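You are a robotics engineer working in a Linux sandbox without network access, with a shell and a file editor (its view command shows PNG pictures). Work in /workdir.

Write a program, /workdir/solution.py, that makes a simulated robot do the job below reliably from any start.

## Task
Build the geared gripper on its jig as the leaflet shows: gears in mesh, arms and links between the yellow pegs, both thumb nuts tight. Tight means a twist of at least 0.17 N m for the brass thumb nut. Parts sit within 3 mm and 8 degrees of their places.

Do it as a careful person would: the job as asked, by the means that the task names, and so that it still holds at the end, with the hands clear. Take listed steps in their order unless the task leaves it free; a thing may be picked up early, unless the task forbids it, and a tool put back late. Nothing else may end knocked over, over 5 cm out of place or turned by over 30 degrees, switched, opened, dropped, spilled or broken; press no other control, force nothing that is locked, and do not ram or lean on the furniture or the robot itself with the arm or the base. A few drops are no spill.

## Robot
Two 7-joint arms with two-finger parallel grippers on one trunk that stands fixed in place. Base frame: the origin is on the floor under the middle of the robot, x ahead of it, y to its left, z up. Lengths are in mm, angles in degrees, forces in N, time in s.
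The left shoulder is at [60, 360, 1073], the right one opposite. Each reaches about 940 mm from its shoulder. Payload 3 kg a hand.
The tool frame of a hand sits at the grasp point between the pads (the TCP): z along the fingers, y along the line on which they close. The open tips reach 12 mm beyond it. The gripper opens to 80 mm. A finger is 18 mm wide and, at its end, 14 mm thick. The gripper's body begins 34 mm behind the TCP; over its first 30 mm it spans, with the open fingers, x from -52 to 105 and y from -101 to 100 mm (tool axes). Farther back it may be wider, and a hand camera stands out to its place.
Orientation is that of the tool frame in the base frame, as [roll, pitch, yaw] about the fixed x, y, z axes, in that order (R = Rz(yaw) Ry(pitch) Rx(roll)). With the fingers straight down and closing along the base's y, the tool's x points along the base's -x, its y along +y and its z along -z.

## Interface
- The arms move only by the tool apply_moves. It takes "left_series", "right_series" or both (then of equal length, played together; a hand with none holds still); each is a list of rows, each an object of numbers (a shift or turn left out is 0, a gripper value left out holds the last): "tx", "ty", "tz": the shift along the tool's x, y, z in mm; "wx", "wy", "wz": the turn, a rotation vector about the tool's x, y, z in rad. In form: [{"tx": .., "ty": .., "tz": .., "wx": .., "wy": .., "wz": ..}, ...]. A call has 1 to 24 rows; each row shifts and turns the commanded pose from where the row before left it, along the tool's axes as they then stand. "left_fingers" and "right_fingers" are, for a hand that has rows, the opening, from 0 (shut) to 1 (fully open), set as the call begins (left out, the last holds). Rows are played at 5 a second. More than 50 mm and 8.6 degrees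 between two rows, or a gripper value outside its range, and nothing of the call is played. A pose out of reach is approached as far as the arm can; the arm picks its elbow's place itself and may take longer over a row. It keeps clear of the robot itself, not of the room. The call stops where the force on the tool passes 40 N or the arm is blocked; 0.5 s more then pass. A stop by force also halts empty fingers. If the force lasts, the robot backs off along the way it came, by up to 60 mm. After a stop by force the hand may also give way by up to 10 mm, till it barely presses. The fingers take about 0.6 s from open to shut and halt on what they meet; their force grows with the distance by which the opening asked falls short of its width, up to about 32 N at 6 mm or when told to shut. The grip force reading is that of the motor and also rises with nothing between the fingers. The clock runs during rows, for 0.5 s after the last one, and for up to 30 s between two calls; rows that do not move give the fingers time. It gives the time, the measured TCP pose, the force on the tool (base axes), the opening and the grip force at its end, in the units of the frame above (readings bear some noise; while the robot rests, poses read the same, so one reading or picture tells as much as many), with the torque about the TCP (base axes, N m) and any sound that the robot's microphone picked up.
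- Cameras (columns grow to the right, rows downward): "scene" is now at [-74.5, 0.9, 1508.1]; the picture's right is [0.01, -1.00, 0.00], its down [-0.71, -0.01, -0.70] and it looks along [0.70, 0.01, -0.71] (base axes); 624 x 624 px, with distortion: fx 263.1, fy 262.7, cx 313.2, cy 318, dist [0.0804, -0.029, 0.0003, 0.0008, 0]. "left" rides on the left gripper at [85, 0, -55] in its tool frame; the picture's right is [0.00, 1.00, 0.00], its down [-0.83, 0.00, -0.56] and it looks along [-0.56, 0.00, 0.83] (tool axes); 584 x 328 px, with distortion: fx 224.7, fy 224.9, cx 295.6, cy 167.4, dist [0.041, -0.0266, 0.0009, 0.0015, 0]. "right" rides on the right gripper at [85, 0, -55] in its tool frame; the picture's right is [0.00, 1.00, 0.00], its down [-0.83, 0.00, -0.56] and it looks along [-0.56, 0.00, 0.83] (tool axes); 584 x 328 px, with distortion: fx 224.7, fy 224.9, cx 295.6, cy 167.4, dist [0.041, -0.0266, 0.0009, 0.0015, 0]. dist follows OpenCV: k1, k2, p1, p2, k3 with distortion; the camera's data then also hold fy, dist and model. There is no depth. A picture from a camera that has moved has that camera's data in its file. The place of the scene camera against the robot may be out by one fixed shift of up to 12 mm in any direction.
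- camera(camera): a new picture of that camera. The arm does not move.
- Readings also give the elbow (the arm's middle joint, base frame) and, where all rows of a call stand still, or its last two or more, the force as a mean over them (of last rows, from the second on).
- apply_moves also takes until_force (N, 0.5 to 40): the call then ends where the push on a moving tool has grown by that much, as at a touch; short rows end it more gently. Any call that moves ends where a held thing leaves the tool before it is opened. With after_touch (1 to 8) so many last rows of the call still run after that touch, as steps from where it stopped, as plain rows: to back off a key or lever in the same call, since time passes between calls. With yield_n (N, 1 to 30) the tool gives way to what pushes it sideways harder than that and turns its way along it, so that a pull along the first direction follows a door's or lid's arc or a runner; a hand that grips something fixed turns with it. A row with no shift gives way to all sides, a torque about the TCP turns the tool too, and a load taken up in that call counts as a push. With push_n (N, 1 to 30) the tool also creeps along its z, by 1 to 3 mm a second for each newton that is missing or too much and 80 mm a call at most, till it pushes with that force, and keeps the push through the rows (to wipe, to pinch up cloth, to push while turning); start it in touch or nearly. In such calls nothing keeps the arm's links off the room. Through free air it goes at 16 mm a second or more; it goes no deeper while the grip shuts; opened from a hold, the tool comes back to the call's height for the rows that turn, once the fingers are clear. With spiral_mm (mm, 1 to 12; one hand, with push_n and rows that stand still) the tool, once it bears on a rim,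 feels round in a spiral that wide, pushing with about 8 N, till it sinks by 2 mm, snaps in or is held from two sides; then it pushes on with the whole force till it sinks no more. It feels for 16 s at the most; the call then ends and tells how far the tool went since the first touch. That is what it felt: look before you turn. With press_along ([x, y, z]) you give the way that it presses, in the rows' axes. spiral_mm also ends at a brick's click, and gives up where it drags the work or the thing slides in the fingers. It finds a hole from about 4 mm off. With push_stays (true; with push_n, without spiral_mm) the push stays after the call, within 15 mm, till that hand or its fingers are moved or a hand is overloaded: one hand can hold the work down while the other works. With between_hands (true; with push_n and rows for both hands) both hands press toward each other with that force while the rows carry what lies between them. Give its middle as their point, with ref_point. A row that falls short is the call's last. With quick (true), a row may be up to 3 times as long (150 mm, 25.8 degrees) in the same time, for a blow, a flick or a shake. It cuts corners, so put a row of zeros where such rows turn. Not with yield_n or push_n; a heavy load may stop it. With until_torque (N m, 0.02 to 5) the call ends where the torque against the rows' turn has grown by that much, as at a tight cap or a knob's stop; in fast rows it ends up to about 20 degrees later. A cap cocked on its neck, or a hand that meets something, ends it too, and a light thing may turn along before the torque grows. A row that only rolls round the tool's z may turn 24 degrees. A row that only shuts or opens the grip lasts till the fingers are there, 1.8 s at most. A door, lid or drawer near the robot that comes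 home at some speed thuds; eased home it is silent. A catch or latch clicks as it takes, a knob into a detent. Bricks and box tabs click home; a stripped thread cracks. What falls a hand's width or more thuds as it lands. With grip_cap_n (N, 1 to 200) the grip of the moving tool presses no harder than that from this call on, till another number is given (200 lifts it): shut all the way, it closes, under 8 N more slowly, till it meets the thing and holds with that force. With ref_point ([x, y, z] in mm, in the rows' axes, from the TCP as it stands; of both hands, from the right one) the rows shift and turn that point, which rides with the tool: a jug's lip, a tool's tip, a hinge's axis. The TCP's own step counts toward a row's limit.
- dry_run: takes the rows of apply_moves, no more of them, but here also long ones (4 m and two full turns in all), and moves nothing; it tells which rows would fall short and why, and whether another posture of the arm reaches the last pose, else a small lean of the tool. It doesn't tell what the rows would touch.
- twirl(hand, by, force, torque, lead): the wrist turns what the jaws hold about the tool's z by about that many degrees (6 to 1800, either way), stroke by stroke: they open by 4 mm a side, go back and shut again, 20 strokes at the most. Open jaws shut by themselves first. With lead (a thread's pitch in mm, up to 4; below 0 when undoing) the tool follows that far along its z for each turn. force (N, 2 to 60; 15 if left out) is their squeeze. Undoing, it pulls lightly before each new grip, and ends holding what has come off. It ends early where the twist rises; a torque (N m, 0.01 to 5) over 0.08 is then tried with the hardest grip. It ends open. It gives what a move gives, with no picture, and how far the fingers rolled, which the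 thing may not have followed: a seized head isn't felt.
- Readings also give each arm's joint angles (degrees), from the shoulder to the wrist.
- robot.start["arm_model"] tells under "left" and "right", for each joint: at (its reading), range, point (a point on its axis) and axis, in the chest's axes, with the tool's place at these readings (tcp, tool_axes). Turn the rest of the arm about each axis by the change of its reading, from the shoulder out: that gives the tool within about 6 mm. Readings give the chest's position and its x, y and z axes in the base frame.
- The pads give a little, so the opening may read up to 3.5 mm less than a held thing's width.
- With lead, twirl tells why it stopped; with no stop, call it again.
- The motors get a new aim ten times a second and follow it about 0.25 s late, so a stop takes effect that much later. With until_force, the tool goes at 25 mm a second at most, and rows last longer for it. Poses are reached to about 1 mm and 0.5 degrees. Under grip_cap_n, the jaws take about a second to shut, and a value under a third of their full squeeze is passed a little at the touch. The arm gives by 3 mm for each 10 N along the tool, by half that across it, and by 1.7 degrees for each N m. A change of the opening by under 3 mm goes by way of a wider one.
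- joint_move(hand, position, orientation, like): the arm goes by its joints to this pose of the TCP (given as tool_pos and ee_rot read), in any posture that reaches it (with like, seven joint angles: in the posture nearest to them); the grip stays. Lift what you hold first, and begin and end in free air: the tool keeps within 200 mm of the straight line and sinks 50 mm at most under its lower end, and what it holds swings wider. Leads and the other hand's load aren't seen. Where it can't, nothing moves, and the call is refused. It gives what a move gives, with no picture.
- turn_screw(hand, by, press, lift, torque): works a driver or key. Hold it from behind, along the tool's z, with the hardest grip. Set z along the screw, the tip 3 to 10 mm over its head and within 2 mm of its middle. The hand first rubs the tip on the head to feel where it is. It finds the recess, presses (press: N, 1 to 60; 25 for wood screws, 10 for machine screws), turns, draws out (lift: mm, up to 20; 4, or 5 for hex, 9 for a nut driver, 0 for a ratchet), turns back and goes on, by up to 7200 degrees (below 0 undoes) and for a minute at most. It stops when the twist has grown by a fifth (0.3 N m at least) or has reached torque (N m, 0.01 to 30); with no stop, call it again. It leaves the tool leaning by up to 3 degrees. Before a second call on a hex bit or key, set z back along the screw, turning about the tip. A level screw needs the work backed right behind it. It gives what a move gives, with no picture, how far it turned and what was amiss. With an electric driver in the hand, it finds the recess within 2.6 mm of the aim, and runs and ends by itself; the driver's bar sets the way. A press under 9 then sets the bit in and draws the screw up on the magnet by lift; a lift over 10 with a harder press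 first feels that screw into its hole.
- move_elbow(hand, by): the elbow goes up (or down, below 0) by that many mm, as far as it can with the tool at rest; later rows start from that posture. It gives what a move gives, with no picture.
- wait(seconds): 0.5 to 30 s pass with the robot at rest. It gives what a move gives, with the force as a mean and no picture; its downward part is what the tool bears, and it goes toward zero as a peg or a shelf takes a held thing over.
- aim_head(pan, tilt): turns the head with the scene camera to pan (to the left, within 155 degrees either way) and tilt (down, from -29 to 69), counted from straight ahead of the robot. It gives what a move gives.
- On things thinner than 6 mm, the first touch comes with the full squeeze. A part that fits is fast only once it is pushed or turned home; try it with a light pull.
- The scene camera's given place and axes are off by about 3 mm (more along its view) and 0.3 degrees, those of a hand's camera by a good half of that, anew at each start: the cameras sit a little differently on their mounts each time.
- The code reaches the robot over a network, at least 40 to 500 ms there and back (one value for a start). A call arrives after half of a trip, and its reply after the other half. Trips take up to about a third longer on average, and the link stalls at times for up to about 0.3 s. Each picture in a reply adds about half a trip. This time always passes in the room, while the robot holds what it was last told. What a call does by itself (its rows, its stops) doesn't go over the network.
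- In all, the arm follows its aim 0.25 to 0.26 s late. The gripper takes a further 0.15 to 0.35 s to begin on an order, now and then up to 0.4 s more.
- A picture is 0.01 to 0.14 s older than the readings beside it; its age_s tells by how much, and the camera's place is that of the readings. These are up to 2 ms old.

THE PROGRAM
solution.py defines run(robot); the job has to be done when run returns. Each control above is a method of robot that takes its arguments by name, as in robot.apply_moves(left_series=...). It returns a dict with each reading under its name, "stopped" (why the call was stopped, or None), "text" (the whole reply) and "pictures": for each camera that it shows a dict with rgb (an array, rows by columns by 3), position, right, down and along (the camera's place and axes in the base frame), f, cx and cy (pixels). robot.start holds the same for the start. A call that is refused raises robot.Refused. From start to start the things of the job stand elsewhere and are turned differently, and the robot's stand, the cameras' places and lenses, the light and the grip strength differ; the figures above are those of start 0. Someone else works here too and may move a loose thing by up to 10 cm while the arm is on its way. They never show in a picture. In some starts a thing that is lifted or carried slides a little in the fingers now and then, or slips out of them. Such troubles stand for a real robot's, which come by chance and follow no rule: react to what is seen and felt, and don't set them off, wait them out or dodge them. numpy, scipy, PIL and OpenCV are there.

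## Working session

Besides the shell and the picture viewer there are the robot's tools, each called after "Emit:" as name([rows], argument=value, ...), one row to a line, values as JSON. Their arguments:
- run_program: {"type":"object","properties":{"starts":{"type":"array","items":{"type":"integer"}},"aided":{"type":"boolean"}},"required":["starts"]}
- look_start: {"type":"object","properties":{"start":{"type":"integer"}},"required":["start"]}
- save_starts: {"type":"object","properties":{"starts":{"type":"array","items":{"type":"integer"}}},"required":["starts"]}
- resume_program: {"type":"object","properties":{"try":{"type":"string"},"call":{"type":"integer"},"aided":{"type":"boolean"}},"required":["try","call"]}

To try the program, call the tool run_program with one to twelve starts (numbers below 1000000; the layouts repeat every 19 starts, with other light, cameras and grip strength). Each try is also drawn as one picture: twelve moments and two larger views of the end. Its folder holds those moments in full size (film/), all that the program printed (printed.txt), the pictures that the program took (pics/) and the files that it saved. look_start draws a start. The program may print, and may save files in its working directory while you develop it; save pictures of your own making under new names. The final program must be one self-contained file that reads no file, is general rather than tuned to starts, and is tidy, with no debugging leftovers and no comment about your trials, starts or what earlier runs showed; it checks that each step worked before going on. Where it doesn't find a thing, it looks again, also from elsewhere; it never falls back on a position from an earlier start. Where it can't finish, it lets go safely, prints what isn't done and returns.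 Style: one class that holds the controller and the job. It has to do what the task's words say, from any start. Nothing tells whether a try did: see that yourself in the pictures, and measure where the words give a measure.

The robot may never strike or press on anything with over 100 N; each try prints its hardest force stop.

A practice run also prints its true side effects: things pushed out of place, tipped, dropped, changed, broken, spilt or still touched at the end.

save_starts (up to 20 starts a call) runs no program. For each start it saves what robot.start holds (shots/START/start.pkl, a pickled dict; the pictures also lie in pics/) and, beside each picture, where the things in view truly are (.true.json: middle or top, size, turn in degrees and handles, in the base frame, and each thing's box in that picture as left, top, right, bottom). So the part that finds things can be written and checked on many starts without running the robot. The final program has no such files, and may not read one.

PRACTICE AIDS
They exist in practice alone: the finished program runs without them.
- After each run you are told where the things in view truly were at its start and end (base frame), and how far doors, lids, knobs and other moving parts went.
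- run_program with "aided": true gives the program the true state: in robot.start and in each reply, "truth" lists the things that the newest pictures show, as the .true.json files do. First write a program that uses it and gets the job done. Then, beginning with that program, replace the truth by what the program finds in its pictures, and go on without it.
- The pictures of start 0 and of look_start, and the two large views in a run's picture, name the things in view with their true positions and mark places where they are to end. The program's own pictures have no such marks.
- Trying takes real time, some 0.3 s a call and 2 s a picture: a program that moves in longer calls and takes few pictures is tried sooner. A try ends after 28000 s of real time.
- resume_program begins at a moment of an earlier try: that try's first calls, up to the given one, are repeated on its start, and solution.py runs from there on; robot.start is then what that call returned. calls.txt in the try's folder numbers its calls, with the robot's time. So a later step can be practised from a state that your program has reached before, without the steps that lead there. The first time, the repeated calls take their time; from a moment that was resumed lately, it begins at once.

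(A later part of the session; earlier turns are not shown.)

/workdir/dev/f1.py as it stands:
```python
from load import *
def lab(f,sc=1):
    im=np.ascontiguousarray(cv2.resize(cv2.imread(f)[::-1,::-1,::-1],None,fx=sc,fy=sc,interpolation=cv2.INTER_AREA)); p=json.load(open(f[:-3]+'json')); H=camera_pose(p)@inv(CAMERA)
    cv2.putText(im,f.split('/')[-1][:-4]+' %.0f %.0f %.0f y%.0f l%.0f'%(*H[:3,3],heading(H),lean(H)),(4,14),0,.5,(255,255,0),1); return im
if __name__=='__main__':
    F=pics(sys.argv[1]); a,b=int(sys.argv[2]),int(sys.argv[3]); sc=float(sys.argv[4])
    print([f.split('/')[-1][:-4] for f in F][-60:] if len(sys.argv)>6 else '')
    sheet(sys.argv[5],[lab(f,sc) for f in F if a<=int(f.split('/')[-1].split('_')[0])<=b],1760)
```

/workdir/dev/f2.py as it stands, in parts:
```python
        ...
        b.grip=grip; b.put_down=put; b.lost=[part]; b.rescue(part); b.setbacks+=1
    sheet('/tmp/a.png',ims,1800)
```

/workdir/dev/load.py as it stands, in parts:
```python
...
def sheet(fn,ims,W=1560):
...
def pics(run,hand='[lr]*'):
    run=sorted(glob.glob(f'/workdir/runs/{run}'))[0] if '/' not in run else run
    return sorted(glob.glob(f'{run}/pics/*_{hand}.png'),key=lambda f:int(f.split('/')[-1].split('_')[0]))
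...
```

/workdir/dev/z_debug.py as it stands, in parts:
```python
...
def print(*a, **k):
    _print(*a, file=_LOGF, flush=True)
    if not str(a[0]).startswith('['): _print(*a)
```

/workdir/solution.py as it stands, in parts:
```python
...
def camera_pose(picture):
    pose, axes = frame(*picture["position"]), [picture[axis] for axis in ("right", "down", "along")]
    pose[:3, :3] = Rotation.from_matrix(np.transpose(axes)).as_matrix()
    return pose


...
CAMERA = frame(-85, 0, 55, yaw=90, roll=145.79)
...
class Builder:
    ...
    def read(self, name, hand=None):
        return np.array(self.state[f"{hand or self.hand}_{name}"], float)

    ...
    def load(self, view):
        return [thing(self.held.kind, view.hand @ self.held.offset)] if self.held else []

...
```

Emit:
run_program(starts=[81,83,84,85,86,87,88,89,90,91,92])

```text
start 81: the program ran to its end; ended at 997 s after 641 calls; force stops 0; side effects: none; picture: runs/043_start81/film.png
truly, at the start (base frame, mm): gear arm middle [588.0, 123.0, 750.0], turned 8.0 degrees; straight link middle [599.0, -107.0, 750.0], turned -16.0 degrees; left jaw middle [722.0, -180.0, 751.0], turned -87.0 degrees; gear arm middle [708.0, 241.0, 750.0], turned -27.0 degrees; straight link middle [576.0, -178.0, 750.0], turned 6.0 degrees; right jaw middle [722.0, -287.0, 751.0], turned -98.0 degrees; drive pinion middle [637.0, -264.0, 753.0], turned 57.0 degrees; cover plate middle [728.0, 145.0, 744.0], turned -97.0 degrees; brass thumb nut middle [629.0, 271.0, 747.0], turned 95.0 degrees; brass thumb nut middle [839.0, 243.0, 747.0], turned -106.0 degrees; ink pad middle [600.0, -450.0, 808.0], turned -90.0 degrees; rubber stamp middle [760.0, -440.0, 839.0], turned -90.0 degrees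; gripper jig middle [667.0, -10.0, 762.0], turned -90.0 degrees; blue lead middle [603.0, 395.0, 743.0]; test card middle [580.0, -620.0, 800.0], turned -85.0 degrees; blue plug middle [692.0, 369.0, 746.0], turned -90.0 degrees
truly, at the end (base frame, mm): gear arm middle [643.0, 19.0, 768.0], turned 38.0 degrees; straight link middle [683.0, 13.0, 768.0], turned 38.0 degrees; left jaw middle [705.0, 23.0, 777.0], turned -90.0 degrees; gear arm middle [642.0, -38.0, 768.0], turned -37.0 degrees; straight link middle [683.0, -32.0, 768.0], turned -37.0 degrees; right jaw middle [704.0, -43.0, 777.0], turned -89.0 degrees; drive pinion middle [598.0, -30.0, 771.0], turned 137.0 degrees; cover plate middle [631.0, -10.0, 770.0], turned -89.0 degrees; brass thumb nut middle [652.0, -10.0, 782.0], turned 147.0 degrees; brass thumb nut middle [598.0, 4.0, 782.0], turned 4.0 degrees; ink pad middle [600.0, -450.0, 808.0], turned -90.0 degrees; test card middle [580.0, -620.0, 800.0], turned -85.0 degrees; red lead middle [604.0, 525.0, 743.0]; blue lead middle [603.0, 395.0, 743.0]; red plug middle [690.0, 499.0, 746.0], turned -90.0 degrees; blue plug middle [692.0, 421.0, 746.0], turned -90.0 degrees
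the right jaw slipped out of the fingers
front nut: tight with 0.26 N m after 6.2 turns
rear nut: tight with 0.29 N m after 6.1 turns
the gripper is built

start 83: the program ran to its end; ended at 1040 s after 567 calls; force stops 0; side effects: none; picture: runs/043_start83/film.png
truly, at the start (base frame, mm): gear arm middle [616.0, 137.0, 750.0], turned 10.0 degrees; straight link middle [662.0, -134.0, 750.0], turned 5.0 degrees; left jaw middle [644.0, -273.0, 751.0], turned 113.0 degrees; gear arm middle [648.0, 270.0, 750.0], turned 23.0 degrees; straight link middle [631.0, -190.0, 750.0], turned -162.0 degrees; right jaw middle [769.0, -159.0, 751.0], turned 53.0 degrees; drive pinion middle [583.0, -35.0, 753.0], turned 118.0 degrees; cover plate middle [767.0, 122.0, 744.0], turned -76.0 degrees; brass thumb nut middle [757.0, 226.0, 747.0], turned 169.0 degrees; brass thumb nut middle [833.0, 235.0, 747.0], turned 175.0 degrees; ink pad middle [650.0, -450.0, 808.0], turned -90.0 degrees; gripper leaflet middle [888.0, -10.0, 889.0], turned -90.0 degrees; blue plug middle [742.0, 369.0, 746.0], turned -90.0 degrees; gripper jig middle [717.0, -10.0, 762.0], turned -90.0 degrees; blue lead middle [653.0, 395.0, 743.0]; blue plug middle [742.0, 421.0, 746.0], turned -90.0 degrees
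truly, at the end (base frame, mm): gear arm middle [692.0, 19.0, 768.0], turned 36.0 degrees; straight link middle [733.0, 13.0, 768.0], turned 36.0 degrees; left jaw middle [755.0, 23.0, 777.0], turned -90.0 degrees; gear arm middle [692.0, -38.0, 768.0], turned -37.0 degrees; straight link middle [733.0, -32.0, 768.0], turned -37.0 degrees; right jaw middle [754.0, -42.0, 777.0], turned -89.0 degrees; drive pinion middle [648.0, -29.0, 771.0], turned 137.0 degrees; cover plate middle [679.0, -10.0, 770.0], turned -90.0 degrees; brass thumb nut middle [702.0, -9.0, 782.0], turned -123.0 degrees; brass thumb nut middle [648.0, 5.0, 782.0], turned -66.0 degrees; ink pad middle [650.0, -450.0, 808.0], turned -90.0 degrees; test card middle [630.0, -620.0, 800.0], turned -85.0 degrees; red lead middle [654.0, 525.0, 743.0]; blue lead middle [653.0, 395.0, 743.0]; blue plug middle [742.0, 369.0, 746.0], turned -90.0 degrees; rubber stamp middle [810.0, -440.0, 839.0], turned -90.0 degrees
front nut: tight with 0.31 N m after 6.1 turns
rear nut: tight with 0.42 N m after 6.1 turns
the gripper is built

start 84: the program ran to its end; ended at 998 s after 592 calls; force stops 0; side effects: none; picture: runs/043_start84/film.png
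truly, at the start (base frame, mm): gear arm middle [587.0, 96.0, 750.0], turned -2.0 degrees; straight link middle [619.0, -122.0, 750.0], turned 12.0 degrees; left jaw middle [716.0, -179.0, 751.0], turned 75.0 degrees; gear arm middle [608.0, 215.0, 750.0], turned 15.0 degrees; straight link middle [565.0, -204.0, 750.0], turned -27.0 degrees; right jaw middle [662.0, -263.0, 751.0], turned -72.0 degrees; drive pinion middle [541.0, -102.0, 753.0], turned 100.0 degrees; cover plate middle [715.0, 122.0, 744.0], turned -73.0 degrees; brass thumb nut middle [704.0, 215.0, 747.0], turned 16.0 degrees; brass thumb nut middle [764.0, 255.0, 747.0], turned -179.0 degrees; blue lead middle [603.0, 395.0, 743.0]; blue plug middle [692.0, 369.0, 746.0], turned -90.0 degrees; blue plug middle [692.0, 421.0, 746.0], turned -90.0 degrees; ink pad middle [600.0, -450.0, 808.0], turned -90.0 degrees; red plug middle [690.0, 499.0, 746.0], turned -90.0 degrees; rubber stamp middle [760.0, -440.0, 839.0], turned -90.0 degrees
truly, at the end (base frame, mm): gear arm middle [643.0, 19.0, 768.0], turned 38.0 degrees; straight link middle [683.0, 13.0, 768.0], turned 38.0 degrees; left jaw middle [705.0, 25.0, 777.0], turned -90.0 degrees; gear arm middle [644.0, -39.0, 768.0], turned -37.0 degrees; straight link middle [684.0, -32.0, 768.0], turned -37.0 degrees; right jaw middle [705.0, -43.0, 777.0], turned -90.0 degrees; drive pinion middle [599.0, -30.0, 771.0], turned 134.0 degrees; cover plate middle [630.0, -11.0, 770.0], turned -90.0 degrees; brass thumb nut middle [653.0, -10.0, 782.0], turned 68.0 degrees; brass thumb nut middle [599.0, 4.0, 782.0], turned -83.0 degrees; ink pad middle [600.0, -450.0, 808.0], turned -90.0 degrees; test card middle [580.0, -620.0, 800.0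], turned -85.0 degrees; red lead middle [604.0, 525.0, 743.0]; blue lead middle [603.0, 395.0, 743.0]; red plug middle [690.0, 499.0, 746.0], turned -90.0 degrees; blue plug middle [692.0, 421.0, 746.0], turned -90.0 degrees
front nut: tight with 0.30 N m after 6.1 turns
rear nut: tight with 0.28 N m after 6.1 turns
the gripper is built

start 85: the program ran to its end; ended at 1117 s after 576 calls; force stops 0; side effects: none; picture: runs/043_start85/film.png
truly, at the start (base frame, mm): gear arm middle [565.0, 184.0, 750.0], turned -4.0 degrees; straight link middle [721.0, -49.0, 750.0], turned 3.0 degrees; left jaw middle [706.0, -157.0, 751.0], turned 160.0 degrees; gear arm middle [601.0, 294.0, 750.0], turned -25.0 degrees; straight link middle [636.0, -70.0, 750.0], turned -17.0 degrees; right jaw middle [557.0, -196.0, 751.0], turned -39.0 degrees; drive pinion middle [800.0, -221.0, 753.0], turned -157.0 degrees; cover plate middle [710.0, 157.0, 744.0], turned -84.0 degrees; brass thumb nut middle [707.0, 272.0, 747.0], turned 100.0 degrees; brass thumb nut middle [749.0, 322.0, 747.0], turned -158.0 degrees; rubber stamp middle [760.0, -390.0, 839.0], turned -90.0 degrees; ink pad middle [600.0, -400.0, 808.0], turned -90.0 degrees; gripper leaflet middle [838.0, 40.0, 889.0], turned -90.0 degrees; gripper jig middle [667.0, 40.0, 762.0], turned -90.0 degrees; blue lead middle [603.0, 445.0, 743.0]; blue plug middle [692.0, 419.0, 746.0], turned -90.0 degrees
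truly, at the end (base frame, mm): gear arm middle [642.0, 69.0, 768.0], turned 37.0 degrees; straight link middle [682.0, 18.0, 768.0], turned -37.0 degrees; left jaw middle [705.0, 76.0, 777.0], turned -86.0 degrees; gear arm middle [642.0, 12.0, 768.0], turned -38.0 degrees; straight link middle [683.0, 63.0, 768.0], turned 39.0 degrees; right jaw middle [703.0, 6.0, 777.0], turned -89.0 degrees; drive pinion middle [597.0, 20.0, 771.0], turned -45.0 degrees; cover plate middle [630.0, 41.0, 770.0], turned -90.0 degrees; brass thumb nut middle [652.0, 40.0, 782.0], turned 154.0 degrees; brass thumb nut middle [598.0, 55.0, 782.0], turned 154.0 degrees; ink pad middle [600.0, -400.0, 808.0], turned -90.0 degrees; test card middle [580.0, -570.0, 800.0], turned -85.0 degrees; blue lead middle [603.0, 445.0, 743.0]; red lead middle [604.0, 575.0, 743.0]; blue plug middle [692.0, 471.0, 746.0], turned -90.0 degrees; blue plug middle [692.0, 419.0, 746.0], turned -90.0 degrees
the fingers, 0.0 mm apart, do not hold the nut as planned
front nut: tight with 0.29 N m after 6.1 turns
rear nut: tight with 0.27 N m after 6.1 turns
the gripper is built

start 86: the program ran to its end; ended at 869 s after 476 calls; force stops 0; side effects: none; picture: runs/043_start86/film.png
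truly, at the start (base frame, mm): gear arm middle [644.0, 81.0, 750.0], turned -27.0 degrees; straight link middle [697.0, -180.0, 750.0], turned 0.0 degrees; left jaw middle [584.0, -96.0, 751.0], turned -169.0 degrees; gear arm middle [638.0, 195.0, 750.0], turned -10.0 degrees; straight link middle [626.0, -230.0, 750.0], turned 174.0 degrees; right jaw middle [737.0, -283.0, 751.0], turned -130.0 degrees; drive pinion middle [646.0, -307.0, 753.0], turned -59.0 degrees; cover plate middle [768.0, 63.0, 744.0], turned -81.0 degrees; brass thumb nut middle [752.0, 159.0, 747.0], turned -178.0 degrees; brass thumb nut middle [714.0, 230.0, 747.0], turned 147.0 degrees; ink pad middle [650.0, -500.0, 808.0], turned -90.0 degrees; gripper jig middle [717.0, -60.0, 762.0], turned -90.0 degrees; blue lead middle [653.0, 345.0, 743.0]
truly, at the end (base frame, mm): gear arm middle [692.0, -31.0, 768.0], turned 38.0 degrees; straight link middle [732.0, -83.0, 768.0], turned -38.0 degrees; left jaw middle [754.0, -25.0, 777.0], turned -90.0 degrees; gear arm middle [692.0, -88.0, 768.0], turned -38.0 degrees; straight link middle [732.0, -37.0, 768.0], turned 38.0 degrees; right jaw middle [754.0, -94.0, 777.0], turned -91.0 degrees; drive pinion middle [648.0, -80.0, 771.0], turned 47.0 degrees; cover plate middle [679.0, -60.0, 770.0], turned -90.0 degrees; brass thumb nut middle [648.0, -46.0, 782.0], turned -130.0 degrees; brass thumb nut middle [702.0, -60.0, 782.0], turned -156.0 degrees; ink pad middle [650.0, -500.0, 808.0], turned -90.0 degrees; red lead middle [654.0, 475.0, 743.0]; test card middle [630.0, -670.0, 800.0], turned -85.0 degrees; blue lead middle [653.0, 345.0, 743.0]; red plug middle [740.0, 449.0, 746.0], turned -90.0 degrees; red plug middle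 [740.0, 501.0, 746.0], turned -90.0 degrees
front nut: tight with 0.28 N m after 6.1 turns
rear nut: tight with 0.34 N m after 6.1 turns
the gripper is built

start 87: the program ran to its end; ended at 864 s after 584 calls; force stops 0; side effects: none; picture: runs/043_start87/film.png
truly, at the start (base frame, mm): gear arm middle [649.0, 134.0, 750.0], turned 4.0 degrees; straight link middle [644.0, -122.0, 750.0], turned -49.0 degrees; left jaw middle [750.0, -151.0, 751.0], turned -61.0 degrees; gear arm middle [648.0, 225.0, 750.0], turned 21.0 degrees; straight link middle [649.0, -229.0, 750.0], turned 170.0 degrees; right jaw middle [747.0, -257.0, 751.0], turned -16.0 degrees; drive pinion middle [582.0, -50.0, 753.0], turned 52.0 degrees; cover plate middle [762.0, 105.0, 744.0], turned -92.0 degrees; brass thumb nut middle [774.0, 183.0, 747.0], turned -174.0 degrees; brass thumb nut middle [738.0, 285.0, 747.0], turned 167.0 degrees; ink pad middle [650.0, -450.0, 808.0], turned -90.0 degrees; rubber stamp middle [810.0, -440.0, 839.0], turned -90.0 degrees; gripper jig middle [717.0, -10.0, 762.0], turned -90.0 degrees; gripper leaflet middle [888.0, -10.0, 889.0], turned -90.0 degrees; blue lead middle [653.0, 395.0, 743.0]; test card middle [630.0, -620.0, 800.0], turned -85.0 degrees
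truly, at the end (base frame, mm): gear arm middle [692.0, -38.0, 768.0], turned -37.0 degrees; straight link middle [733.0, 12.0, 768.0], turned 37.0 degrees; left jaw middle [755.0, 24.0, 777.0], turned -91.0 degrees; gear arm middle [693.0, 19.0, 768.0], turned 37.0 degrees; straight link middle [733.0, -32.0, 768.0], turned -37.0 degrees; right jaw middle [755.0, -43.0, 777.0], turned -90.0 degrees; drive pinion middle [648.0, -30.0, 771.0], turned 91.0 degrees; cover plate middle [680.0, -10.0, 770.0], turned -90.0 degrees; brass thumb nut middle [702.0, -10.0, 782.0], turned -120.0 degrees; brass thumb nut middle [648.0, 4.0, 782.0], turned -159.0 degrees; ink pad middle [650.0, -450.0, 808.0], turned -90.0 degrees; test card middle [630.0, -620.0, 800.0], turned -85.0 degrees; red lead middle [654.0, 525.0, 743.0]; blue lead middle [653.0, 395.0, 743.0]; red plug middle [740.0, 499.0, 746.0], turned -90.0 degrees; blue plug middle [742.0, 421.0, 746.0], turned -90.0 degrees
front nut: tight with 0.22 N m after 6.6 turns
rear nut: tight with 0.27 N m after 6.3 turns
the gripper is built

start 88: the program ran to its end; ended at 960 s after 592 calls; force stops 0; side effects: none; picture: runs/043_start88/film.png
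truly, at the start (base frame, mm): gear arm middle [589.0, 130.0, 750.0], turned -9.0 degrees; straight link middle [589.0, -125.0, 750.0], turned 127.0 degrees; left jaw middle [663.0, -156.0, 751.0], turned 174.0 degrees; gear arm middle [590.0, 201.0, 750.0], turned 1.0 degrees; straight link middle [560.0, -201.0, 750.0], turned 6.0 degrees; right jaw middle [727.0, -250.0, 751.0], turned -179.0 degrees; drive pinion middle [811.0, -266.0, 753.0], turned 59.0 degrees; cover plate middle [706.0, 130.0, 744.0], turned -95.0 degrees; brass thumb nut middle [694.0, 205.0, 747.0], turned 147.0 degrees; brass thumb nut middle [620.0, 270.0, 747.0], turned -145.0 degrees; gripper leaflet middle [838.0, -10.0, 889.0], turned -90.0 degrees; ink pad middle [600.0, -450.0, 808.0], turned -90.0 degrees; blue plug middle [692.0, 369.0, 746.0], turned -90.0 degrees; gripper jig middle [667.0, -10.0, 762.0], turned -90.0 degrees; blue lead middle [603.0, 395.0, 743.0]; blue plug middle [692.0, 421.0, 746.0], turned -90.0 degrees
truly, at the end (base frame, mm): gear arm middle [643.0, -39.0, 768.0], turned -38.0 degrees; straight link middle [683.0, -33.0, 768.0], turned -37.0 degrees; left jaw middle [704.0, 23.0, 777.0], turned -90.0 degrees; gear arm middle [642.0, 18.0, 768.0], turned 38.0 degrees; straight link middle [682.0, 13.0, 768.0], turned 38.0 degrees; right jaw middle [705.0, -45.0, 777.0], turned -90.0 degrees; drive pinion middle [597.0, -31.0, 771.0], turned -178.0 degrees; cover plate middle [629.0, -11.0, 770.0], turned -90.0 degrees; brass thumb nut middle [598.0, 3.0, 782.0], turned -153.0 degrees; brass thumb nut middle [652.0, -10.0, 782.0], turned -92.0 degrees; ink pad middle [600.0, -450.0, 808.0], turned -90.0 degrees; test card middle [580.0, -620.0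, 800.0], turned -85.0 degrees; red lead middle [604.0, 525.0, 743.0]; blue lead middle [603.0, 395.0, 743.0]; red plug middle [690.0, 499.0, 746.0], turned -90.0 degrees; blue plug middle [692.0, 421.0, 746.0], turned -90.0 degrees
front nut: tight with 0.24 N m after 6.3 turns
rear nut: tight with 0.31 N m after 6.2 turns
the gripper is built

start 89: the program ran to its end; ended at 1246 s after 681 calls; force stops 0; side effects: none; picture: runs/043_start89/film.png
truly, at the start (base frame, mm): gear arm middle [653.0, 62.0, 750.0], turned 11.0 degrees; straight link middle [626.0, -159.0, 750.0], turned -7.0 degrees; left jaw middle [751.0, -219.0, 751.0], turned -89.0 degrees; gear arm middle [636.0, 203.0, 750.0], turned 65.0 degrees; straight link middle [621.0, -237.0, 750.0], turned 174.0 degrees; right jaw middle [701.0, -319.0, 751.0], turned -6.0 degrees; drive pinion middle [767.0, -316.0, 753.0], turned -173.0 degrees; cover plate middle [750.0, 78.0, 744.0], turned 10.0 degrees; brass thumb nut middle [727.0, 162.0, 747.0], turned -168.0 degrees; brass thumb nut middle [812.0, 191.0, 747.0], turned 149.0 degrees; blue plug middle [742.0, 319.0, 746.0], turned -90.0 degrees; blue lead middle [653.0, 345.0, 743.0]; ink pad middle [650.0, -500.0, 808.0], turned -90.0 degrees; gripper jig middle [717.0, -60.0, 762.0], turned -90.0 degrees; blue plug middle [742.0, 371.0, 746.0], turned -90.0 degrees; gripper leaflet middle [890.0, -88.0, 889.0], turned -91.0 degrees
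truly, at the end (base frame, mm): gear arm middle [693.0, -31.0, 768.0], turned 38.0 degrees; straight link middle [734.0, -37.0, 768.0], turned 39.0 degrees; left jaw middle [756.0, -24.0, 777.0], turned -90.0 degrees; gear arm middle [693.0, -89.0, 768.0], turned -39.0 degrees; straight link middle [733.0, -83.0, 768.0], turned -39.0 degrees; right jaw middle [753.0, -94.0, 777.0], turned -89.0 degrees; drive pinion middle [648.0, -80.0, 771.0], turned -133.0 degrees; cover plate middle [681.0, -59.0, 770.0], turned -90.0 degrees; brass thumb nut middle [703.0, -60.0, 782.0], turned -111.0 degrees; brass thumb nut middle [649.0, -46.0, 782.0], turned -124.0 degrees; ink pad middle [650.0, -500.0, 808.0], turned -90.0 degrees; red lead middle [654.0, 475.0, 743.0]; test card middle [630.0, -670.0, 800.0], turned -85.0 degrees; blue lead middle [653.0, 345.0, 743.0]; red plug middle [740.0, 449.0, 746.0], turned -90.0 degrees; red plug middle [740.0, 501.0, 746.0], turned -90.0 degrees
the right gear arm does not go down
the right jaw slipped out of the fingers
front nut: tight with 0.37 N m after 6.1 turns
rear nut: tight with 0.27 N m after 6.1 turns
the gripper is built

start 90: the program ran to its end; ended at 856 s after 543 calls; force stops 0; side effects: none; picture: runs/043_start90/film.png
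truly, at the start (base frame, mm): gear arm middle [668.0, 67.0, 750.0], turned 38.0 degrees; straight link middle [623.0, -191.0, 750.0], turned -1.0 degrees; left jaw middle [720.0, -225.0, 751.0], turned -93.0 degrees; gear arm middle [595.0, 157.0, 750.0], turned -5.0 degrees; straight link middle [591.0, -225.0, 750.0], turned -4.0 degrees; right jaw middle [710.0, -314.0, 751.0], turned -150.0 degrees; drive pinion middle [557.0, -294.0, 753.0], turned 13.0 degrees; cover plate middle [634.0, 248.0, 744.0], turned 72.0 degrees; brass thumb nut middle [752.0, 53.0, 747.0], turned -169.0 degrees; brass thumb nut middle [723.0, 208.0, 747.0], turned 148.0 degrees; ink pad middle [600.0, -500.0, 808.0], turned -90.0 degrees; rubber stamp middle [760.0, -490.0, 839.0], turned -90.0 degrees; gripper leaflet middle [838.0, -60.0, 889.0], turned -90.0 degrees; test card middle [580.0, -670.0, 800.0], turned -85.0 degrees; gripper jig middle [667.0, -60.0, 762.0], turned -90.0 degrees; blue plug middle [692.0, 319.0, 746.0], turned -90.0 degrees
truly, at the end (base frame, mm): gear arm middle [643.0, -88.0, 768.0], turned -36.0 degrees; straight link middle [683.0, -37.0, 768.0], turned 38.0 degrees; left jaw middle [705.0, -25.0, 777.0], turned -89.0 degrees; gear arm middle [643.0, -30.0, 768.0], turned 38.0 degrees; straight link middle [683.0, -82.0, 768.0], turned -36.0 degrees; right jaw middle [705.0, -92.0, 777.0], turned -90.0 degrees; drive pinion middle [598.0, -79.0, 771.0], turned 45.0 degrees; cover plate middle [630.0, -59.0, 770.0], turned -89.0 degrees; brass thumb nut middle [598.0, -45.0, 782.0], turned -129.0 degrees; brass thumb nut middle [652.0, -59.0, 782.0], turned -107.0 degrees; ink pad middle [600.0, -500.0, 808.0], turned -90.0 degrees; red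 lead middle [604.0, 475.0, 743.0]; test card middle [580.0, -670.0, 800.0], turned -85.0 degrees; blue lead middle [603.0, 345.0, 743.0]; red plug middle [690.0, 449.0, 746.0], turned -90.0 degrees; red plug middle [690.0, 501.0, 746.0], turned -90.0 degrees
front nut: tight with 0.25 N m after 6.3 turns
rear nut: tight with 0.29 N m after 6.3 turns
the gripper is built

start 91: the program ran to its end; ended at 818 s after 504 calls; force stops 0; side effects: none; picture: runs/043_start91/film.png
truly, at the start (base frame, mm): gear arm middle [578.0, 117.0, 750.0], turned -127.0 degrees; straight link middle [596.0, -134.0, 750.0], turned 1.0 degrees; left jaw middle [692.0, -139.0, 751.0], turned -88.0 degrees; gear arm middle [573.0, 264.0, 750.0], turned -105.0 degrees; straight link middle [590.0, -190.0, 750.0], turned -1.0 degrees; right jaw middle [696.0, -243.0, 751.0], turned 48.0 degrees; drive pinion middle [533.0, -77.0, 753.0], turned 109.0 degrees; cover plate middle [712.0, 126.0, 744.0], turned -96.0 degrees; brass thumb nut middle [669.0, 227.0, 747.0], turned 170.0 degrees; brass thumb nut middle [662.0, 296.0, 747.0], turned -17.0 degrees; ink pad middle [600.0, -450.0, 808.0], turned -90.0 degrees; rubber stamp middle [760.0, -440.0, 839.0], turned -90.0 degrees; gripper jig middle [667.0, -10.0, 762.0], turned -90.0 degrees; blue lead middle [603.0, 395.0, 743.0]; test card middle [580.0, -620.0, 800.0], turned -85.0 degrees; blue plug middle [692.0, 369.0, 746.0], turned -90.0 degrees
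truly, at the end (base frame, mm): gear arm middle [643.0, 18.0, 768.0], turned 37.0 degrees; straight link middle [683.0, 11.0, 768.0], turned 37.0 degrees; left jaw middle [704.0, 21.0, 777.0], turned -93.0 degrees; gear arm middle [643.0, -40.0, 768.0], turned -37.0 degrees; straight link middle [683.0, -34.0, 768.0], turned -36.0 degrees; right jaw middle [706.0, -45.0, 777.0], turned -89.0 degrees; drive pinion middle [598.0, -32.0, 771.0], turned 137.0 degrees; cover plate middle [630.0, -11.0, 770.0], turned -90.0 degrees; brass thumb nut middle [598.0, 2.0, 782.0], turned -142.0 degrees; brass thumb nut middle [652.0, -11.0, 782.0], turned 23.0 degrees; ink pad middle [600.0, -450.0, 808.0], turned -90.0 degrees; test card middle [580.0, -620.0, 800.0], turned -85.0 degrees; red lead middle [604.0, 525.0, 743.0]; blue lead middle [603.0, 395.0, 743.0]; blue plug middle [692.0, 421.0, 746.0], turned -90.0 degrees; red plug middle [690.0, 551.0, 746.0], turned -90.0 degrees
front nut: tight with 0.24 N m after 6.2 turns
rear nut: tight with 0.33 N m after 6.1 turns
the gripper is built

start 92: the program ran to its end; ended at 811 s after 486 calls; force stops 0; side effects: none; picture: runs/043_start92/film.png
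truly, at the start (base frame, mm): gear arm middle [590.0, 83.0, 750.0], turned 0.0 degrees; straight link middle [609.0, -164.0, 750.0], turned -35.0 degrees; left jaw middle [726.0, -171.0, 751.0], turned -86.0 degrees; gear arm middle [566.0, 180.0, 750.0], turned -11.0 degrees; straight link middle [603.0, -264.0, 750.0], turned -30.0 degrees; right jaw middle [716.0, -282.0, 751.0], turned -90.0 degrees; drive pinion middle [549.0, -319.0, 753.0], turned 166.0 degrees; cover plate middle [710.0, 58.0, 744.0], turned -93.0 degrees; brass thumb nut middle [678.0, 143.0, 747.0], turned 179.0 degrees; brass thumb nut middle [750.0, 156.0, 747.0], turned 135.0 degrees; ink pad middle [600.0, -500.0, 808.0], turned -90.0 degrees; rubber stamp middle [760.0, -490.0, 839.0], turned -90.0 degrees; blue plug middle [692.0, 319.0, 746.0], turned -90.0 degrees; blue lead middle [603.0, 345.0, 743.0]; blue plug middle [692.0, 371.0, 746.0], turned -90.0 degrees; gripper leaflet middle [844.0, -53.0, 889.0], turned -90.0 degrees
truly, at the end (base frame, mm): gear arm middle [642.0, -88.0, 768.0], turned -38.0 degrees; straight link middle [682.0, -36.0, 768.0], turned 38.0 degrees; left jaw middle [703.0, -25.0, 777.0], turned -91.0 degrees; gear arm middle [642.0, -30.0, 768.0], turned 38.0 degrees; straight link middle [682.0, -82.0, 768.0], turned -38.0 degrees; right jaw middle [703.0, -93.0, 777.0], turned -90.0 degrees; drive pinion middle [597.0, -79.0, 771.0], turned -45.0 degrees; cover plate middle [630.0, -59.0, 770.0], turned -90.0 degrees; brass thumb nut middle [652.0, -59.0, 782.0], turned -129.0 degrees; brass thumb nut middle [598.0, -45.0, 782.0], turned -145.0 degrees; ink pad middle [600.0, -500.0, 808.0], turned -90.0 degrees; red lead middle [604.0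, 475.0, 743.0]; test card middle [580.0, -670.0, 800.0], turned -85.0 degrees; blue lead middle [603.0, 345.0, 743.0]; red plug middle [690.0, 449.0, 746.0], turned -90.0 degrees; red plug middle [690.0, 501.0, 746.0], turned -90.0 degrees
front nut: tight with 0.29 N m after 6.2 turns
rear nut: tight with 0.30 N m after 6.1 turns
the gripper is built
```

```bash
cd /workdir/dev; cat > f4.py <<'EOF'
from f1 import *
# true end poses: left arm, right arm, left link, right link, left jaw, right jaw, pinion, cover, front nut, rear nut
E={81:[(643,19,38),(642,-38,-37),(683,13,38),(683,-32,-37),(705,23,-90),(704,-43,-89),(598,-30),(631,-10,-89),(652,-10),(598,4)],
83:[(692,19,36),(692,-38,-37),(733,13,36),(733,-32,-37),(755,23,-90),(754,-42,-89),(648,-29),(679,-10,-90),(702,-9),(648,5)],
84:[(643,19,38),(644,-39,-37),(683,13,38),(684,-32,-37),(705,25,-90),(705,-43,-90),(599,-30),(630,-11,-90),(653,-10),(599,4)],
85:[(642,69,37),(642,12,-38),(683,63,39),(682,18,-37),(705,76,-86),(703,6,-89),(597,20),(630,41,-90),(652,40),(598,55)],
86:[(692,-31,38),(692,-88,-38),(732,-37,38),(732,-83,-38),(754,-25,-90),(754,-94,-91),(648,-80),(679,-60,-90),(702,-60),(648,-46)],
87:[(693,19,37),(692,-38,-37),(733,12,37),(733,-32,-37),(755,24,-91),(755,-43,-90),(648,-30),(680,-10,-90),(702,-10),(648,4)],
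88:[(642,18,38),(643,-39,-38),(682,13,38),(683,-33,-37),(704,23,-90),(705,-45,-90),(597,-31),(629,-11,-90),(652,-10),(598,3)],
89:[(693,-31,38),(693,-89,-39),(734,-37,39),(733,-83,-39),(756,-24,-90),(753,-94,-89),(648,-80),(681,-59,-90),(703,-60),(649,-46)],
90:[(643,-30,38),(643,-88,-36),(683,-37,38),(683,-82,-36),(705,-25,-89),(705,-92,-90),(598,-79),(630,-59,-89),(652,-59),(598,-45)],
91:[(643,18,37),(643,-40,-37),(683,11,37),(683,-34,-36),(704,21,-93),(706,-45,-89),(598,-32),(630,-11,-90),(652,-11),(598,2)],
92:[(642,-30,38),(642,-88,-38),(682,-36,38),(682,-82,-38),(703,-25,-91),(703,-93,-90),(597,-79),(630,-59,-90),(652,-59),(598,-45)]}
N=[(-24.5,28.7,37.5),(-24.5,-28.7,-37.5),(16,22.6,37.5),(16,-22.6,-37.5),(37.5,34,-90),(37.5,-34,-90),(-69,-20),(-36.5,0,-90),(-15,0),(-68.7,14)]
for s,e in E.items():
    J=np.mean([np.subtract(e[k][:2],N[k][:2]) for k in (8,9)],0)
    print(s,'worst mm %.1f'%max(norm(np.subtract(a[:2],n[:2])-J) for a,n in zip(e,N)),'worst deg',max(abs(a[2]-n[2]) for a,n in zip(e,N) if len(a)>2))
ims=[]
for s in (83,85,87,89,91,92):
    F=pics(f'043_start{s}'); J=np.array(E[s][7][:2])
    def sc(f):
        H=camera_pose(json.load(open(f[:-3]+'json')))@inv(CAMERA); return norm(H[:2,3]-J)<50 and H[2,3]>812
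    ims+=[lab([f for f in F if sc(f)][-1],.75),lab(F[-1],.75)]
sheet('/tmp/a.png',ims,1760)
EOF
python f4.py; cd ..; cmp solution.py runs/043_start92/solution.py && echo same; grep -n -i "open(\|pickle\|truth\|debug\|trial\|imwrite\|imread\|TODO" solution.py | head; grep -c "^class " solution.py; grep -n "#" solution.py | cut -c1-140 | grep -v -- "-----"; ls runs/043_start87/film
```

```text
81 worst mm 1.2 worst deg 1
83 worst mm 2.1 worst deg 1.5
84 worst mm 1.7 worst deg 0.5
85 worst mm 1.6 worst deg 4
86 worst mm 1.4 worst deg 1
87 worst mm 1.2 worst deg 1
88 worst mm 1.4 worst deg 0.5
89 worst mm 2.4 worst deg 1.5
90 worst mm 1.2 worst deg 1.5
91 worst mm 1.7 worst deg 3
92 worst mm 1.4 worst deg 1
same
389:        def errors(trial):
390:            step = change(trial) @ inv(current)
629:    def jig_pose(trial):
630:        return jig @ frame(*trial[6:8], 0, trial[8])
632:    def errors(trial):
634:            view.pose = pose @ frame(*trial[:6])
635:        return np.concatenate([edge_errors(view, found, jig_pose(trial) @ inv(guess))
1
182:# Poses that look much like the true one from afar.
185:# A finger in three steps from its tip: thickness, lower and upper end.
222:# Logarithms of red over green and of blue over green.
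225:# Logarithm of the brightness over that of the table.
227:# What falls off across the upper edge of a thing of this colour; for the last two, across its whole outline.
232:# The share of its edges that must be found for a thing to count as seen.
649:# The widest opening; how far the fingertips, and the part of the pads that grips, are beyond the TCP.
653:# Boxes round the gripper's body, its camera and the wrist: x, y and z ranges in the hand's frame.
656:# From roomy to tight: the gap between an open finger and the part, the margin round the hand, the cost.
658:# Where a hand looks over its side of the table: ahead of the jig, aside of it, above the table, turned outward.
844:# Over a nut's whole rim the pads bear more twist, but the fingers have less room to turn.
855:# Where a part can be pinched just to fetch it: place, headings, width, lowest and highest fingertips, cost.
886:# At what height a round part is gripped across however it lies, and from how far off its axis.
916:# Where a fingertip can press on a part to draw it along: place, height, how far beside the place it
917:# may rest, and by how much it may come down short of that and feel its way there.
986:# In the order of the leaflet.
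1001:# Where a part is tried that does not slip over its pins: shift, its direction, and share of the wiggle.
1004:# A held part may sink, or pivot about the pads.
00_0s.png
01_38s.png
02_71s.png
03_108s.png
04_158s.png
05_218s.png
06_272s.png
07_377s.png
08_525s.png
09_648s.png
10_765s.png
11_864s.png
```

View /tmp/a.png

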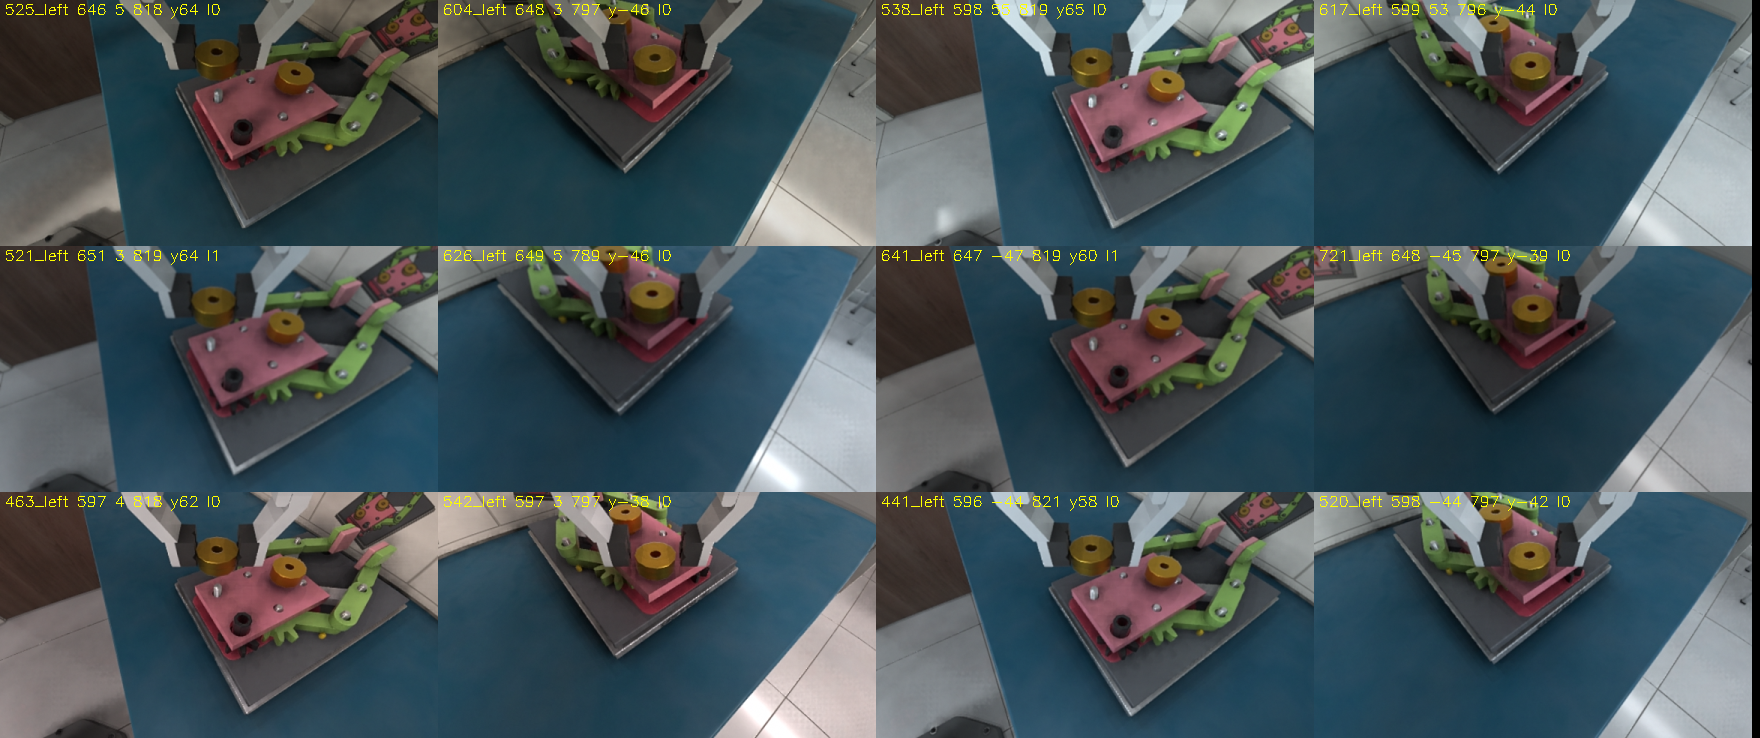

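View /workdir/runs/043_start89/film.png

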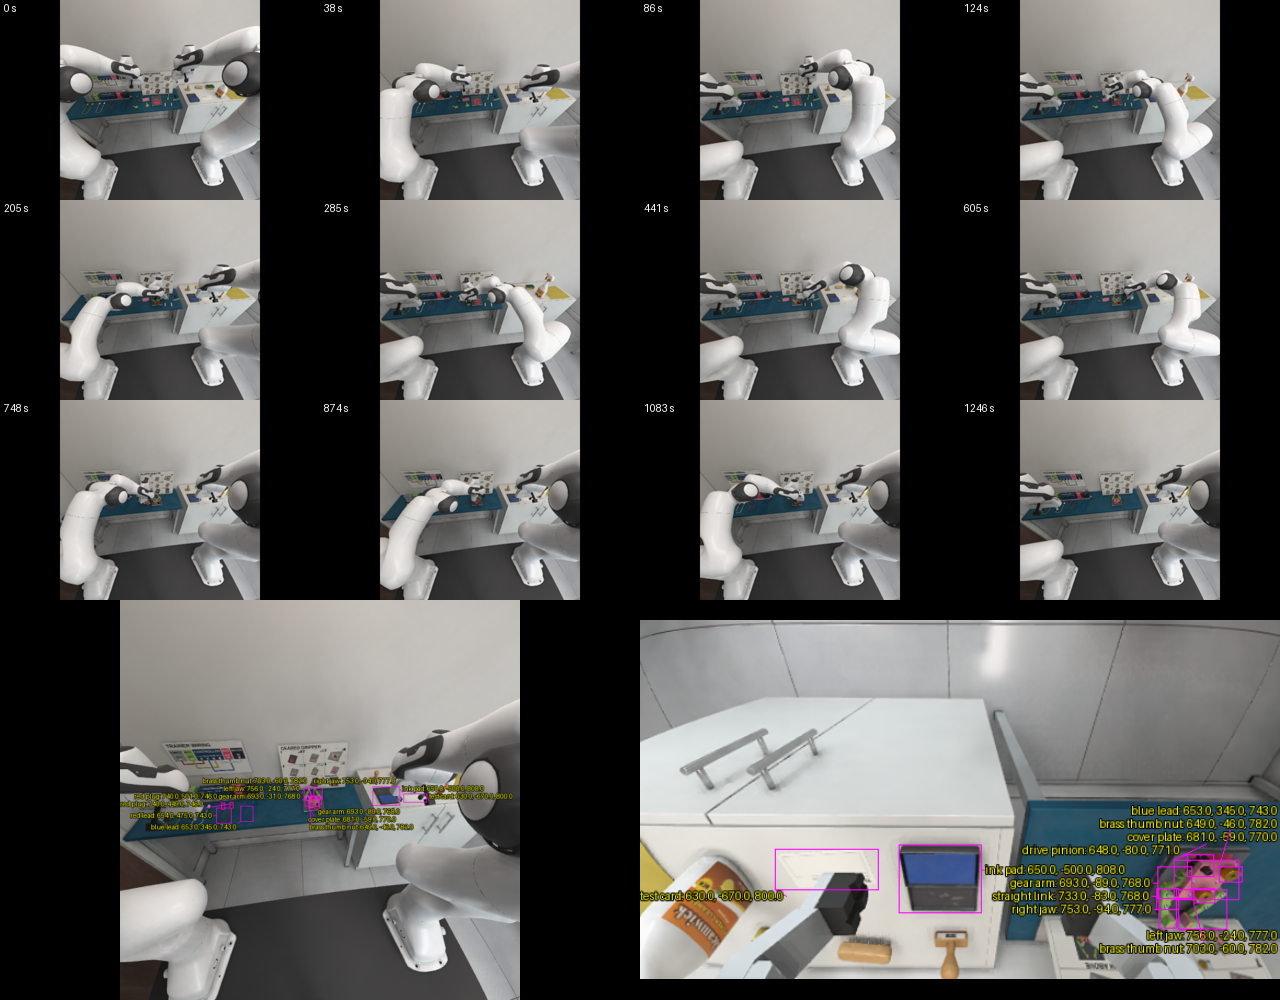

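```bash
cd /workdir && wc -l solution.py && ls -la solution.py && python3 -c "
import ast
s=open('solution.py').read()
t=ast.parse(s)
print('classes',[n.name for n in t.body if isinstance(n,ast.ClassDef)])
print('run' in [n.name for n in t.body if isinstance(n,ast.FunctionDef)])
" && grep -nE "truth|open\(|imwrite|imread|pickle|np\.load|np\.save|DEBUG|TODO" solution.py; ls -t | head -20
```

```text
1816 solution.py
-rw-r--r-- 1 agent agent 93699 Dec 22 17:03 solution.py
classes ['Builder']
True
dev
runs
src_043
solution.py
src_041
shots
src
src_031
src_028
pics
src_026
src_024
src_022
src_017
start0
lay.py
```

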